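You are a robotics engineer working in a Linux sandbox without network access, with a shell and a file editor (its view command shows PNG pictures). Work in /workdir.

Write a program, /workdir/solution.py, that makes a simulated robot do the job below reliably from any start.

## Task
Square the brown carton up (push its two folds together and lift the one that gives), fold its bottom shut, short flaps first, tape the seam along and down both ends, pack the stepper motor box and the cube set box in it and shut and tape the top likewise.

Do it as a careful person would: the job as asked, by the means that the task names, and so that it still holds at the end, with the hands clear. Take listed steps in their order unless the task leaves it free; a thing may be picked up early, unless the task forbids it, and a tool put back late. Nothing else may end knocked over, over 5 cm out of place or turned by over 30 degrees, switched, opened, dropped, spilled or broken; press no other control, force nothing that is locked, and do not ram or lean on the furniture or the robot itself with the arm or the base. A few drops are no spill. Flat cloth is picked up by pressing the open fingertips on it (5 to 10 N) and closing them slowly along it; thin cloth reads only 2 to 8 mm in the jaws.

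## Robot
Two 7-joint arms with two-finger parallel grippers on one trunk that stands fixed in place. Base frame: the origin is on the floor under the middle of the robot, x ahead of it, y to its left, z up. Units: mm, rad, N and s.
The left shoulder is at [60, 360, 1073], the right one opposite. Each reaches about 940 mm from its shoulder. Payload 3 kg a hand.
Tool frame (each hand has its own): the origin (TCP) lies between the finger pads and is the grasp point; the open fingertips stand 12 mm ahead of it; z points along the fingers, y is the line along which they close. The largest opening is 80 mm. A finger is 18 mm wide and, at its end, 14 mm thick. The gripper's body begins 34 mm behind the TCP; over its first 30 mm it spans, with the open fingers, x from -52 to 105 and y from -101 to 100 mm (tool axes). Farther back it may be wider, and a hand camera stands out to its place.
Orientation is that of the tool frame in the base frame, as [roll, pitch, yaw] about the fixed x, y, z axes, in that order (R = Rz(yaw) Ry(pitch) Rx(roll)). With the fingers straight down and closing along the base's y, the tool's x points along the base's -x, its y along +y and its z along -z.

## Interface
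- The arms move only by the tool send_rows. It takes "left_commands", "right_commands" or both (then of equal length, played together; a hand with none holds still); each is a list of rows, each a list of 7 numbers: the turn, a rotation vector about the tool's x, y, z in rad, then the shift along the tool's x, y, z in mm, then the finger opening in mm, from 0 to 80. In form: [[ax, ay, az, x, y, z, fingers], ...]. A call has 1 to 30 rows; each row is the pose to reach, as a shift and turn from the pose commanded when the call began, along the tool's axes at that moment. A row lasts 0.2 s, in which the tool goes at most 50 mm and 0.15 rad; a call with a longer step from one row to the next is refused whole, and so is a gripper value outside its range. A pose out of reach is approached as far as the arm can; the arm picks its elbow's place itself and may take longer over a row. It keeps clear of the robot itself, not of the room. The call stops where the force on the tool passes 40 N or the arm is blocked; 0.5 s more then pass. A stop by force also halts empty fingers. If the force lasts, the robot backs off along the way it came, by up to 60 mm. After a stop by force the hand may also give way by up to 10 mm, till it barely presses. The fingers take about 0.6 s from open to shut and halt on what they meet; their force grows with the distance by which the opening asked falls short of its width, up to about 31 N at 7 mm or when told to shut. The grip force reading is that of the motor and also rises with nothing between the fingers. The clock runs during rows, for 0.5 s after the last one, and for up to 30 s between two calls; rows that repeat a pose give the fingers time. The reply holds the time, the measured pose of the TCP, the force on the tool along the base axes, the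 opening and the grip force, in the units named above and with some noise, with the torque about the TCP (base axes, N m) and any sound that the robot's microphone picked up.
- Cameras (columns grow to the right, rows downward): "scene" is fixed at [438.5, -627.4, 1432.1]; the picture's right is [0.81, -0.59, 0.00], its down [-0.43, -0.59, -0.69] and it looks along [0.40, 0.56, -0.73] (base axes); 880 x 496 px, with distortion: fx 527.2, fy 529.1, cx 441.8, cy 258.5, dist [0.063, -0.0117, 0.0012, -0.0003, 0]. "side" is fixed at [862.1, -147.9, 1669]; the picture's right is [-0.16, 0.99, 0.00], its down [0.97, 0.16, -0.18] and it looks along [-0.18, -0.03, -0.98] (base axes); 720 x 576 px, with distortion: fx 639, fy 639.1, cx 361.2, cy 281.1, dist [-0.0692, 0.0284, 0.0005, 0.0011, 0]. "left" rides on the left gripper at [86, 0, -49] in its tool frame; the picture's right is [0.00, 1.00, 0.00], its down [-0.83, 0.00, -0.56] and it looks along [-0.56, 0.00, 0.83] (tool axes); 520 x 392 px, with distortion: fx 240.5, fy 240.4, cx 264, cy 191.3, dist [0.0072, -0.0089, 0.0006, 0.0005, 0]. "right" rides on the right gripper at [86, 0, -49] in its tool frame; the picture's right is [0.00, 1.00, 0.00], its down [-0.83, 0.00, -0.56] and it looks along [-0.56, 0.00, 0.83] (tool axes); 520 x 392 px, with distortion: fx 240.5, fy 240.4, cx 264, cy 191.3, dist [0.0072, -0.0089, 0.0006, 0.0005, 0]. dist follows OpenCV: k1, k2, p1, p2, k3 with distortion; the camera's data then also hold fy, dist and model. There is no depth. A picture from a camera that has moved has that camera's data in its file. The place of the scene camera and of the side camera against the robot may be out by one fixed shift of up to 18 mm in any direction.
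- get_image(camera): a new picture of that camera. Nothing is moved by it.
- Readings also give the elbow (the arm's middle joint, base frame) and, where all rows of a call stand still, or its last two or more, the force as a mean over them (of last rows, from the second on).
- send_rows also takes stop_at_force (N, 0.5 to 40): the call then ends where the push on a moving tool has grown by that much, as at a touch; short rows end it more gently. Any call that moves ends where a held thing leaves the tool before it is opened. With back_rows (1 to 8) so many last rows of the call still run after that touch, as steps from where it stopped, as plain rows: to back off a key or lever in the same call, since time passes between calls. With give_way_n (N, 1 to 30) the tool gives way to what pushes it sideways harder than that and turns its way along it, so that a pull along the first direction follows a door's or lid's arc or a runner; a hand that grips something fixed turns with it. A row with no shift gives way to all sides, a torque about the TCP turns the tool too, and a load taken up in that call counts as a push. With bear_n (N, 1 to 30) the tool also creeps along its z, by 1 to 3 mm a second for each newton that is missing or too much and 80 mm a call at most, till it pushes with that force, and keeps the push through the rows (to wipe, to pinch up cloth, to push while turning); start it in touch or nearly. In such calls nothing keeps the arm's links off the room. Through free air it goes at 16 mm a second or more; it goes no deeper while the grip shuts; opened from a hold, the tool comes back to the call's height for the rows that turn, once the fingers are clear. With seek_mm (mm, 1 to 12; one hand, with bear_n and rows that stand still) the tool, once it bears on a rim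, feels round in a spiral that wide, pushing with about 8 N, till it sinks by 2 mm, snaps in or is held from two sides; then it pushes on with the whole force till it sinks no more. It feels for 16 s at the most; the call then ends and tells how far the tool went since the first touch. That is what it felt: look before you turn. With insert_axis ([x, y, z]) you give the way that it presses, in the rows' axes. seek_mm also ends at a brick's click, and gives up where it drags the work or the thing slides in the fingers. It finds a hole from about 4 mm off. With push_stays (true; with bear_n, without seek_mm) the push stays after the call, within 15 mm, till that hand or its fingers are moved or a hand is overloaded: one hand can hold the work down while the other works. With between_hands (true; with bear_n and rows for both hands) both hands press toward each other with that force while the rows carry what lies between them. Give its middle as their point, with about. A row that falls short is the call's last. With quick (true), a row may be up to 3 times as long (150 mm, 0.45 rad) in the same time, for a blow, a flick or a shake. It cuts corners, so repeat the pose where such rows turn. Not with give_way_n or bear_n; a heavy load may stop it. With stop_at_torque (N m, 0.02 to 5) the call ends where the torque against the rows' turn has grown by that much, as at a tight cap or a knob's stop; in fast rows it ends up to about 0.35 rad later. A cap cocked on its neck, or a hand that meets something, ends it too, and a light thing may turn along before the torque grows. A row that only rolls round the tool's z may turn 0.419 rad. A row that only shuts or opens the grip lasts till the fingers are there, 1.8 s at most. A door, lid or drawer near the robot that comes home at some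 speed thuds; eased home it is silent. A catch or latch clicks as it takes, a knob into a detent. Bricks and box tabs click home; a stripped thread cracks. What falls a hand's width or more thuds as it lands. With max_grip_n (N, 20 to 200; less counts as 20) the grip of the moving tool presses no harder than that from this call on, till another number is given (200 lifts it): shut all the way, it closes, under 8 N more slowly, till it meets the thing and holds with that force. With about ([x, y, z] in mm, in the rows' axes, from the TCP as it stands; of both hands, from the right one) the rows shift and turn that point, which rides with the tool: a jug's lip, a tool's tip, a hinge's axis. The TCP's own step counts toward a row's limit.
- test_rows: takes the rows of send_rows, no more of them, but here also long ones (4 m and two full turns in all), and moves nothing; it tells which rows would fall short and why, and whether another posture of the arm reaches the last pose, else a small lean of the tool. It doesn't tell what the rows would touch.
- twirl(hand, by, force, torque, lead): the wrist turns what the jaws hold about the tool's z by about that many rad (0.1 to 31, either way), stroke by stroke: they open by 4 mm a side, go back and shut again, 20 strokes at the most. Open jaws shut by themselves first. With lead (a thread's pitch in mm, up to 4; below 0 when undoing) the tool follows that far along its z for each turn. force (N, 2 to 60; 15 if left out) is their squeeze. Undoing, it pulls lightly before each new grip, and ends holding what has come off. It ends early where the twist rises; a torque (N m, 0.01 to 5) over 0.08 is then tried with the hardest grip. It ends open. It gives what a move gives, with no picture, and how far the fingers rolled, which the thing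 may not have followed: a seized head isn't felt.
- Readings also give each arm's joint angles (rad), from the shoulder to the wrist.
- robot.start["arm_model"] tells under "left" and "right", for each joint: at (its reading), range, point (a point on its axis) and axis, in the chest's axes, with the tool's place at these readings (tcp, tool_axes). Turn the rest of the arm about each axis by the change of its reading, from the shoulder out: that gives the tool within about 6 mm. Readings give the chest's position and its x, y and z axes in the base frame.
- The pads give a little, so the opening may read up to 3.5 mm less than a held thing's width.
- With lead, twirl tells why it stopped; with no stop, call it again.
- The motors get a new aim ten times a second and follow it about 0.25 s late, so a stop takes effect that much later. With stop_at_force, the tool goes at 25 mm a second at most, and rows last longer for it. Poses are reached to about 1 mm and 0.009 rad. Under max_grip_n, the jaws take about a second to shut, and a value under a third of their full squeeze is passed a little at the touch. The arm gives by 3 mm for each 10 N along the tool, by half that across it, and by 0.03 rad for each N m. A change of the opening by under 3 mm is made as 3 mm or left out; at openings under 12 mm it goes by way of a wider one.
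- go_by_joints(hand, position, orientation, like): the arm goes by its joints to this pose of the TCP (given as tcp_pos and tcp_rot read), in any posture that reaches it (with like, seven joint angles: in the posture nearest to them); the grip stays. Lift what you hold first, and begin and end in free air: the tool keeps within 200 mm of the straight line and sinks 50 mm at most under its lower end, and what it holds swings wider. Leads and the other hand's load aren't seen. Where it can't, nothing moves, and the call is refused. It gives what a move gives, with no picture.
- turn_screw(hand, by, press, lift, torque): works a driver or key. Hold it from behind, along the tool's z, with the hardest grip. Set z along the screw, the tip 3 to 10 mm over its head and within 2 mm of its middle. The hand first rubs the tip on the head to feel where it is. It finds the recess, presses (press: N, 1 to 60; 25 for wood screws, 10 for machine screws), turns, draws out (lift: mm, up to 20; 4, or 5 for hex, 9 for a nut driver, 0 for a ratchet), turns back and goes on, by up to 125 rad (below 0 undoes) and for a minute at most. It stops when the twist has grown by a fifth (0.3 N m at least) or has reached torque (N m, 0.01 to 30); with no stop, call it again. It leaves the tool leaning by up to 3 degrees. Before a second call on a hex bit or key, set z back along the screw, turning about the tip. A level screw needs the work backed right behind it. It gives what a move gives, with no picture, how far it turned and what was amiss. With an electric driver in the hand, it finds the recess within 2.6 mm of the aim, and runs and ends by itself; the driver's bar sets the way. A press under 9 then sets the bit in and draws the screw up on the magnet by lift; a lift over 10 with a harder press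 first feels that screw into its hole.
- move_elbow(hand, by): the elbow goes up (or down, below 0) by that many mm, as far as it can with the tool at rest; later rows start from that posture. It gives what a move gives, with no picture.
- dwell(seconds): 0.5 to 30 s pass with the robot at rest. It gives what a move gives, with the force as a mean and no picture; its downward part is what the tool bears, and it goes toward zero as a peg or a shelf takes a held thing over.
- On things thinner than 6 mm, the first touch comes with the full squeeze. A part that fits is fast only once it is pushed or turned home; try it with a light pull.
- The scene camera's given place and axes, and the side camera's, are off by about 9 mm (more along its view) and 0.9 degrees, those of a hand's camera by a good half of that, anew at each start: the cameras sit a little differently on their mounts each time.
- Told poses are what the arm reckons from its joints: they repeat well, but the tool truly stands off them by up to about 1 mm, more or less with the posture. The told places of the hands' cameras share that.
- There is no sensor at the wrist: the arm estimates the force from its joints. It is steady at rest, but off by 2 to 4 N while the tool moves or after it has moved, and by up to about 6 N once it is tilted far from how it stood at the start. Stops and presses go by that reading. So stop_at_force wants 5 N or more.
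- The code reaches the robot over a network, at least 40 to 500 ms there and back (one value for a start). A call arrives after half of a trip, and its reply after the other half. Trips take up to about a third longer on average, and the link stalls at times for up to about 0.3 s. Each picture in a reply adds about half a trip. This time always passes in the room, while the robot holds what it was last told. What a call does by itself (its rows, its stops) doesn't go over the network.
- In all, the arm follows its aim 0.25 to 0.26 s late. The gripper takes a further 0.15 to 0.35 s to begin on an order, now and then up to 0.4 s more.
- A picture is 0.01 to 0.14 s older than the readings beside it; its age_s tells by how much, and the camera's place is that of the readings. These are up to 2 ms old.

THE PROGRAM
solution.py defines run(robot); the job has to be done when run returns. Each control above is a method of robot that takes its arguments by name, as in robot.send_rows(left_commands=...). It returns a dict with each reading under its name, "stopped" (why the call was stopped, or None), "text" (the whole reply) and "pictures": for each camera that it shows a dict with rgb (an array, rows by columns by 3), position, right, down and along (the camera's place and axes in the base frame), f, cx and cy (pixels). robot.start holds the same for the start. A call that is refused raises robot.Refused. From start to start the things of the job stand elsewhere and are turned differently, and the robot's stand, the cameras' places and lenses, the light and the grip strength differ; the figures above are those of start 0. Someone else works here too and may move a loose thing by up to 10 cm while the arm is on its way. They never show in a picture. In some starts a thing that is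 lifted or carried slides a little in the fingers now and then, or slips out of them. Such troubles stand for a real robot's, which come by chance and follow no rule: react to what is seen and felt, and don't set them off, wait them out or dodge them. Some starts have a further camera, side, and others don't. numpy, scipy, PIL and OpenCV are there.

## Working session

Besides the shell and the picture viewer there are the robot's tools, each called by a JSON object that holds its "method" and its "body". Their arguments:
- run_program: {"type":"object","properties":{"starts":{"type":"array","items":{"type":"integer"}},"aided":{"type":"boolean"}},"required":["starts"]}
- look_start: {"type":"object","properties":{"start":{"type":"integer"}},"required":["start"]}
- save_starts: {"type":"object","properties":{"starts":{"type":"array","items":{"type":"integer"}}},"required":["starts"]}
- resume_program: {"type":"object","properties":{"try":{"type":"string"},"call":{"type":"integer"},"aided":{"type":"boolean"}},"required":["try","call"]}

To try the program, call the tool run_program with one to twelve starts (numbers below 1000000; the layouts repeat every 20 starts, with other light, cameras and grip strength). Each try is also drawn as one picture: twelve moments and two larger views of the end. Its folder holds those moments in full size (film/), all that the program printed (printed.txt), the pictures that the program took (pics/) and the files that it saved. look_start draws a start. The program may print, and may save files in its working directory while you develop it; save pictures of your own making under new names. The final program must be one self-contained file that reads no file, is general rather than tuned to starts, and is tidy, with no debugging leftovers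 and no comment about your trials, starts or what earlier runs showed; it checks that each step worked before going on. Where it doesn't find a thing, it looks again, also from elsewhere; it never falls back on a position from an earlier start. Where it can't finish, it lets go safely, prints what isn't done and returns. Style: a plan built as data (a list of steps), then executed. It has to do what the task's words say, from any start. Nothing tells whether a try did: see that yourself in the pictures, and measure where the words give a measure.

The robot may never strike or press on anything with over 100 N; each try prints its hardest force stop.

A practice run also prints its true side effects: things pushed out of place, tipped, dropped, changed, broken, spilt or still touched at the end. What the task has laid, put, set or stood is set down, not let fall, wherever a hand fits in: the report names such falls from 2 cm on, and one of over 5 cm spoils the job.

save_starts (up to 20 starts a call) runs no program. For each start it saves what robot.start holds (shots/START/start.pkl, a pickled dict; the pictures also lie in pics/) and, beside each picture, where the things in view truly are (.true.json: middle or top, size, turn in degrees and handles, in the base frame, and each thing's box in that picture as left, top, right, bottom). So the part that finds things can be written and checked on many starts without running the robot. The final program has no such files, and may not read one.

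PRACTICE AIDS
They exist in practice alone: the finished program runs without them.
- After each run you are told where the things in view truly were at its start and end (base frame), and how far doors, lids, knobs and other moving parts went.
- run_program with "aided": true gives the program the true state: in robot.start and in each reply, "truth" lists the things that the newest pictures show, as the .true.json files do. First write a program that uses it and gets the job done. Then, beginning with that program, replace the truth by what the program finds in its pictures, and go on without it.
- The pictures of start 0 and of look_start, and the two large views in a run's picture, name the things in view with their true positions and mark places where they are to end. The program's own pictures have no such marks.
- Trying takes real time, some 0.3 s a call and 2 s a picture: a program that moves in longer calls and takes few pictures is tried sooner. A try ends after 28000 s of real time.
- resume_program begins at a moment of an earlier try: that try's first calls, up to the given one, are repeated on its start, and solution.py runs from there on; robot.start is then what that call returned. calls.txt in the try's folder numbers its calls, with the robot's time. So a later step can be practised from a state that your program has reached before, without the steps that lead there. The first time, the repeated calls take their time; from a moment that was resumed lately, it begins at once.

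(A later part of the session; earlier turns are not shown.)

```bash
cd /workdir; ls; ls exp src runs; cat src/base0.py
```

```text
crop.py
dry.py
exp
loc.py
mk.sh
mkst.py
mont.py
pics
runs
shots
solution.py
src
start0
tmp
vis.py
exp:
e1.py
e10.py
e11.py
e12.py
e13.py
e14.py
e15.py
e16.py
e17.py
e18.py
e19.py
e2.py
e20.py
e21.py
e22.py
e23.py
e24.py
e3.py
e4.py
e5.py
e6.py
e7.py
e8.py
e9.py
fl.py
gun.py
sq.py
tn.py
up.py

runs:
002_start4
003_start15
004_start15
005_start15
006_start15
007_start15
008_start15
009_start15
010_start15
011_start15
012_start15
013_start15
014_start15
015_start15
016_start15
017_start15
018_start15
019_start15
020_start15
021_start15
022_start15
023_start15
024_start15
025_start15
026_start15
027_start15
028_start15
029_start15
030_start15

src:
base0.py
geo.py
kin.py
import time
import numpy as np
import cv2
from scipy.spatial.transform import Rotation as Rot, Slerp

X, Y, Z = np.eye(3)
def unit(v):
    v = np.asarray(v, float); return v / np.linalg.norm(v)
def pose(p, R=np.eye(3)):
    T = np.eye(4); T[:3, :3] = R; T[:3, 3] = p; return T
def rot(axis, deg):
    return Rot.from_rotvec(unit(axis) * np.radians(deg)).as_matrix()
def axes(z, x=None, y=None):
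    z = unit(z)
    if x is not None:
        y = unit(np.cross(z, x))
    x = unit(np.cross(y, z))
    return np.column_stack([x, np.cross(z, x), z])
def inv(T): return np.linalg.inv(T)
def about(point, axis, deg):
    R = rot(axis, deg); return pose(np.asarray(point) - R @ point, R)
def blend(A, B, s):
    r = Rot.from_matrix(A[:3, :3].T @ B[:3, :3]).as_rotvec()
    return pose(A[:3, 3] + s * (B[:3, 3] - A[:3, 3]), A[:3, :3] @ Rot.from_rotvec(r * s).as_matrix())
def gap(A, B):
    return np.linalg.norm(A[:3, 3] - B[:3, 3]), Rot.from_matrix(A[:3, :3].T @ B[:3, :3]).magnitude()
DOWN = axes(-Z, x=-X)
HANDS = ('left', 'right')
N0 = 0

class Slip(Exception): pass
class Bot:
    def __init__(s, robot):
        s.r = robot; s.last = robot.start; s.n = 0
        s.cmd = {h: s.at(h) for h in HANDS}
        s.grip = {h: float(np.clip(s.last[h + '_opening'], 0, 80)) for h in HANDS}
        s.truth = {}; s.log = []; s.n = N0
        s.note(s.last)
    def note(s, rep):
        for t in rep.get('truth', []) or []:
            s.truth[t['name']] = t
    def at(s, h):
        return pose(s.last[h + '_tcp_pos'], Rot.from_euler('xyz', s.last[h + '_tcp_rot']).as_matrix())
    def force(s, h): return np.array(s.last[h + '_contact_force'])
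    def q(s, h): return np.array(s.last[h + '_joint angles'])
    def show(s, tag=''):
        r = s.last
        print(f"[{s.n}] {tag}", *[f"{h[0]} F{r[h + '_contact_force']} o{r[h + '_opening']} e{np.round(s.at(h)[:3, 3] - s.cmd[h][:3, 3], 1).tolist()}".replace(', ', ' ') for h in HANDS])
    def rows(s, paths, grips=None, **kw):
        n = max(len(p) for p in paths.values())
        for a in range(0, n, 30):
            args = {}; ends = {}
            for h, p in paths.items():
                seg = [p[min(i, len(p) - 1)] for i in range(a, min(a + 30, n))]
                Ti = inv(s.cmd[h]); rows = []
                for i, T in enumerate(seg):
                    D = Ti @ T
                    g = (grips or {}).get(h, s.grip[h])
                    if np.ndim(g): g = g[min(a + i, len(g) - 1)]
                    rows.append([*map(float, Rot.from_matrix(D[:3, :3]).as_rotvec()), *map(float, D[:3, 3]), float(g)])
                args[h + '_commands'] = rows; ends[h] = seg[-1]; s.grip[h] = rows[-1][-1]
            rep = s.r.send_rows(**args, **kw); s.n += 1
            s.last = rep; s.note(rep)
            for l in rep['text'].split('\n'):
                if l and not l.startswith(('left_','right_','chest','time','heard','stopped')) and 'joints allow' not in l: print('  !',s.n,l[:200])
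            if rep['stopped']:
                for h in paths: s.cmd[h] = s.at(h)
                print('stopped:', rep['stopped'][:90])
                if 'held thing' in rep['stopped']: raise Slip
                if 'stop_at_force' not in kw: raise SystemExit
                return False
            s.cmd.update(ends)
            for h in paths:
                d, a = gap(s.at(h), s.cmd[h])
                if (d > 6 + .6 * np.linalg.norm(s.force(h)) or a > 0.06) or kw.get('bear_n') or kw.get('give_way_n'):
                    if not kw: print('short', h, round(d, 1), round(a, 3))
                    if kw or 'out of reach' in rep['text']: s.cmd[h] = s.at(h)
        return True
    def move(s, step=40, turn=0.13, grips=None, hold=0, **kw):
        goals = {h: kw.pop(h) for h in HANDS if h in kw}
        goals = {h: (g if isinstance(g, list) else [g]) for h, g in goals.items()}
        m = max(len(g) for g in goals.values())
        cur = {h: s.cmd[h] for h in goals}; paths = {h: [] for h in goals}
        for k in range(m):
            tg = {h: g[min(k, len(g) - 1)] for h, g in goals.items()}
            n = max(1, *[int(np.ceil(max(gap(cur[h], tg[h])[0] / step, gap(cur[h], tg[h])[1] / turn))) for h in goals])
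            for h in goals:
                paths[h] += [blend(cur[h], tg[h], (i + 1) / n) for i in range(n)]
            cur = tg
        for h in goals: paths[h] += [paths[h][-1]] * hold
        return s.rows(paths, grips, **kw)
    def jaws(s, n=4, **g):
        kw = {k: g.pop(k) for k in list(g) if k not in HANDS}
        return s.rows({h: [s.cmd[h]] * n for h in g}, g, **kw)
    def joints(s, h, T, like=None):
        kw = {} if like is None else {'like': [float(v) for v in like]}
        s.last = s.r.go_by_joints(hand=h, position=[float(v) for v in T[:3, 3]], orientation=[float(v) for v in Rot.from_matrix(T[:3, :3]).as_euler('xyz')], **kw); s.n += 1
        s.note(s.last); s.cmd[h] = T if not s.last['stopped'] else s.at(h)
    def dwell(s, t):
        while t > 0:
            s.last = s.r.dwell(seconds=min(t, 30)); s.n += 1; s.note(s.last); t -= 30
    def state(s, *cams):
        s.truth = {}
        for c in cams or ('side',): s.pic(c)
        out = []
        for n, t in s.truth.items():
            if 'now' in t: out.append(''.join(w[0] for w in n.split()[2:]).replace('bbf','kbf').replace('btf','ktf') + '=%d' % t['now'])
            elif n == 'brown carton': out.insert(0, f"{t['centre']} y{t['yaw']} t{t['tilt']}")
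        print('   ', *out)
    def pic(s, cam):
        rep = s.r.get_image(camera=cam); s.n += 1; s.note(rep)
        return rep['pictures'][cam]
def look_pose(eye, target, up):
    """Tool pose that puts the hand camera at eye looking at target."""
    Rc = np.column_stack([[0, 1, 0], [-0.8262, 0, -0.5634], [-0.5634, 0, 0.8262]])
    a = unit(np.subtract(target, eye)); r = unit(np.cross(a, up)); d = np.cross(a, r)
    R = np.column_stack([r, d, a]) @ Rc.T
    return pose(np.asarray(eye) - R @ [86, 0, -49], R)

def tipat(p, R, tip):
    return pose(np.asarray(p) - R @ np.asarray(tip, float), R)
def up(T, d):
    return pose(T[:3, 3] + d * Z, T[:3, :3])
def shift(T, v):
    return pose(T[:3, 3] + np.asarray(v, float), T[:3, :3])
def yawv(deg):
    return rot(Z, deg) @ X
```

```bash
cd /workdir; for f in exp/sq.py exp/up.py exp/gun.py exp/fl.py exp/tn.py; do echo "#### $f"; cat $f; done
```

```text
#### exp/sq.py
def lean(out, deg):
    return axes(-Z * np.cos(np.radians(deg)) - out * np.sin(np.radians(deg)), x=out)
TIP = [-9, 0, 12]
def ang(b, cam='right'):
    b.truth={}; b.pic(cam); t=b.truth
    w=t.get('brown carton right wall',t.get('brown carton left wall',{}))
    return w.get('now'), t['brown carton']['tilt'] if 'brown carton' in t else None
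def sq(b, c, yaw):
    xc = yawv(yaw); A = c - 100 * xc; B = c + 100 * xc; C = B + 140 * xc
    def d(a): return xc * np.cos(np.radians(a)) + Z * np.sin(np.radians(a))
    RL, RR = lean(-xc, 0), lean(xc, 0)
    L0 = tipat(A - 12 * xc + .7 * Z, RL, TIP); R0 = tipat(C + 12 * xc + .7 * Z, RR, TIP)
    b.move(left=up(L0, 100), right=up(R0, 100), grips={'left': 50, 'right': 50})
    b.move(left=[up(L0,10),L0], right=[up(R0,10),R0], step=20)
    def both(ta, tc, p, ll=0, lr=0, h=0):
        a = B - 200 * d(-ta); cc = B + 140 * d(tc); e = unit(cc - a)
        return tipat(a + p * e + (.7 + h) * Z + (18*np.sin(np.radians(ll)) if ta < 3 else 0)*Z, lean(-xc, ll), TIP), tipat(cc - p * e + (.7 + h) * Z, lean(xc, lr), TIP)
    def go(*ks, quiet=False, **kw):
        ps=[both(*k) for k in ks]
        b.move(left=[p[0] for p in ps], right=[p[1] for p in ps], hold=2, **kw)
        if not quiet: print(ks[-1], ang(b), b.force('left'), b.force('right'))
    go((0,0,14), (4,0,14), step=3, quiet=True); go((10,0,10), (18,0,5), step=4)
    return both, go, xc, A, B
#### exp/up.py
def square(b, c, yaw, wait=0):
    both, go, xc, A, B = sq(b, np.array([*c, 740.]), yaw)
    go((18,12,3,0,0,2),(20,25,2,5,0,2),(24,36,1,10,0,3),(28,47,0,15,0,3),(32,58,0,20,0,3),(35,70,0,25,5,3),(38,82,0,30,8,3),(40,93,0,36,10,3), step=8)
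    if wait: b.r.dwell(seconds=wait); b.n += 1
    go((38,82,0,30,8,3),(33,67,0,28,5,1),(20,70,0,26,5,0),(8,76,0,24,5,0),(0,78,0,22,5,0), step=8)
    b.move(left=[shift(b.cmd['left'],-20*xc+3*Z), shift(b.cmd['left'],-30*xc+200*Z)], right=[shift(b.cmd['right'],40*xc),shift(b.cmd['right'],50*xc+80*Z)], step=20); b.state('right','scene')
def stand(b, goal, gyaw):
    t = b.truth['brown carton']; xc = yawv(t['yaw']); yb = np.cross(xc, Z)
    edge = np.array(b.truth['brown carton back wall']['centre']) + 116 * yb
    T = pose(edge - 18 * yb, axes(-yb, x=xc))
    b.move(left=shift(b.cmd['left'],[0,120,0]), right=[shift(pose(T[:3,3], b.cmd['right'][:3,:3]), 120*yb+120*xc+60*Z), shift(T, 70 * yb)], grips={'right': 50}); b.show('pre')
    b.move(right=T, step=20); b.jaws(right=0); b.show('grip')
    g = yawv(gyaw); side = np.cross(Z, g)   # where the back wall goes
    F = pose(np.array([*goal, 740 + 231.5 - 18]) + 70 * side + 18 * g, axes(-Z, x=g))
    b.move(right=[up(T, 30), up(blend(T, F, .5), 90), up(F, 30)], step=30); b.state('scene')
    b.move(right=F, step=10); b.show('down'); b.jaws(right=40); b.move(right=up(F, 70)); b.state('scene', 'right')
#### exp/gun.py
ROLLER = np.array([141.5, -50.5, 0])
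def gun_grip(gx, pitch):
    """tool pose in the gun frame"""
    return pose([gx, -17, 0], rot(Y, -pitch) @ DOWN)
def gun_at(roller, travel, lam):
    """gun pose: roller centre, travel direction, lean of the handle toward the travel (deg)"""
    x = -(Z * np.cos(np.radians(lam)) + travel * np.sin(np.radians(lam)))
    z = np.cross(Z, travel)
    R = np.column_stack([x, np.cross(z, x), z])
    return pose(np.asarray(roller) - R @ ROLLER, R)
#### exp/fl.py
def flaps(b,*cams):
    b.truth={}
    for c in cams or ('scene',): b.pic(c)
    t=b.truth; c=t.get('brown carton',{})
    return f"{c.get('centre')} y{c.get('yaw')} t{c.get('tilt')} "+' '.join(n.split()[2][0].replace('b','k')+n.split()[3][0]+'=%d'%t[n]['now'] for n in sorted(t) if 'now' in t[n] and ('top' not in n or abs(t[n]['now'])>3) and n.split()[2:]!=['back','wall'])
def FF(b): return ' '.join(str(np.round(b.last.get(h+'_mean force',b.force(h)),1).tolist()).replace(', ',' ') for h in HANDS)
C0 = np.array([690, -90, 902.]); U = yawv(-15); V = np.cross(Z, U)
def sc(a): return np.sin(np.radians(a)), np.cos(np.radians(a))
def two(b, P, *ks, tag='', **kw):
    ok = b.move(**{h: [P(h, *k) for k in ks] for h in HANDS}, hold=3, **kw); print(b.n, tag, ks[-1], FF(b), flaps(b)); return ok
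OUTL = {'left': V, 'right': -V}; OUTS = {'left': -U, 'right': U}
def splay(h, a, r, dz=0):
    o = OUTL[h]; s, c = sc(a)
    return tipat(C0 + (-10 if h=='left' else 10) * U + 71.6 * o + r * (o * s + Z * c) + 1.6 * (-o * c + Z * s) + dz * Z, axes(-Z, x=o), [9 if a < 90 else -9, 0, 12])
def short(h, a, r, dz=0):
    o = OUTS[h]; s, c = sc(a); ln = 20 if h == 'left' else -7
    return tipat(C0 - 4 * Z + 101.6 * o + r * (-o * s + Z * c) + 1.6 * (o * c + Z * s) + dz * Z, lean(o, ln), [-9 if a <= 90 - ln else 9, 0, 12])
def long(h, v, z, ln=30):
    return tipat(C0 + v * OUTL[h] + z * Z, lean(OUTL[h], ln), [-9, 0, 12])
def hold(u, z, v=0, ln=25): return tipat(C0 + u * U + v * V + z * Z, lean(-U, ln), [9, 0, 12])
def side(u, z, v=50, ln=35): return tipat(C0 + u * U + v * V + z * Z, axes(-Z * sc(ln)[1] - V * sc(ln)[0], x=V), [9, 0, 12])
GG = gun_grip(-46, 0)
def gp(s, z, lam): return gun_at(C0 - s * U + z * Z, -U, lam) @ GG
np.set_printoptions(suppress=True)
def gs(b, tag, *cams):
    b.truth = {}
    for c in cams: b.pic(c)
    r = b.last; Gc = b.at('right') @ inv(GG); p = (Gc @ [*ROLLER, 1])[:3] - C0; t = b.truth.get('red tape gun', {})
    F = np.array(r.get('right_mean force', r['right_contact_force'])); c = b.truth.get('brown carton', {})
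    print(b.n, tag, 'F', np.round([-F @ U, F @ V, F[2]], 1), 'tq', np.round(np.array(r['right_wrist_torque']) @ V, 2), 'o', r['right_opening'], 'rol', np.round([-p @ U, p @ V, p[2]], 1), 'L', r['left_contact_force'],
          *(['dG', np.round(np.array(t['centre']) - Gc[:3, 3])] if t else []), *([c['centre'], c['yaw']] if c else []), *[l for l in r['text'].split('\n') if 'sound' in l or 'hear' in l], *[n for n in b.truth if 'tape' in n and n != 'red tape gun'])
def fold(h, a):
    s, c = sc(a); ln = np.interp(a, [-40, -15, 20, 90], [0, 15, 15, 28])
    if a < -15:
        d = np.interp(a, [-50, -15], [11, 18]); return long(h, 73.2 - 70.5 * s - d * np.tan(np.radians(ln)), 70.5 * c - d, ln)
    r = np.interp(a, [-15, 95], [52, 38]); return long(h, 71.6 - r * s + 1.6 * c, r * c + 1.6 * s, ln)
#### exp/tn.py
def snd(b): return ' '.join(l.replace('heard: ','') for l in b.last['text'].split('\n') if 'hear' in l)
def station(x,y,yaw,z):
    global U,V
    C0[:]=x,y,z; U=yawv(yaw); V=np.cross(Z,U); OUTL.update(left=V,right=-V); OUTS.update(left=-U,right=U)
def clamp(h,p,yaw,psi,v):
    o=yawv(yaw+90)*(1 if h=='left' else -1)
    return tipat(np.asarray(p)+v*o, rot(yawv(yaw+90),psi[0] if h=='left' else psi[1])@lean(o,50),[-9,0,12])
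def tumble(b,p0,y0,p1,y1,corners,psi0,first=True):
    psi0=np.array(psi0)
    def go(ks,**kw): b.move(**{h:[clamp(h,*k) for k in ks] for h in HANDS},**kw)
    go([(p0,y0,psi0,100)],grips={'left':28,'right':28}); go([(p0,y0,psi0,80),(p0,y0,psi0,73.2-6)],step=4,hold=3); print(b.n,'clamp',FF(b))
    ks=[]
    for a in range(0,91,10):
        s,c=sc(a); z=740+12-min(-u*s+w*c for u,w in corners); t=a/90
        ks.append(([*(p0[:2]+(p1[:2]-p0[:2])*t),z],y0+(y1-y0)*t,psi0+a,67.2))
    go(ks[:1],step=4); go(ks[1:],step=15,turn=.09,hold=2); print(b.n,'air',FF(b),flaps(b))
    go([(p1,y1,psi0+90,67.2)],step=3,hold=2); print(b.n,'down',FF(b))
    go([(p1,y1,psi0+90,78)],step=3); go([(p1,y1,psi0+90,100)]); print(b.n,flaps(b))
```

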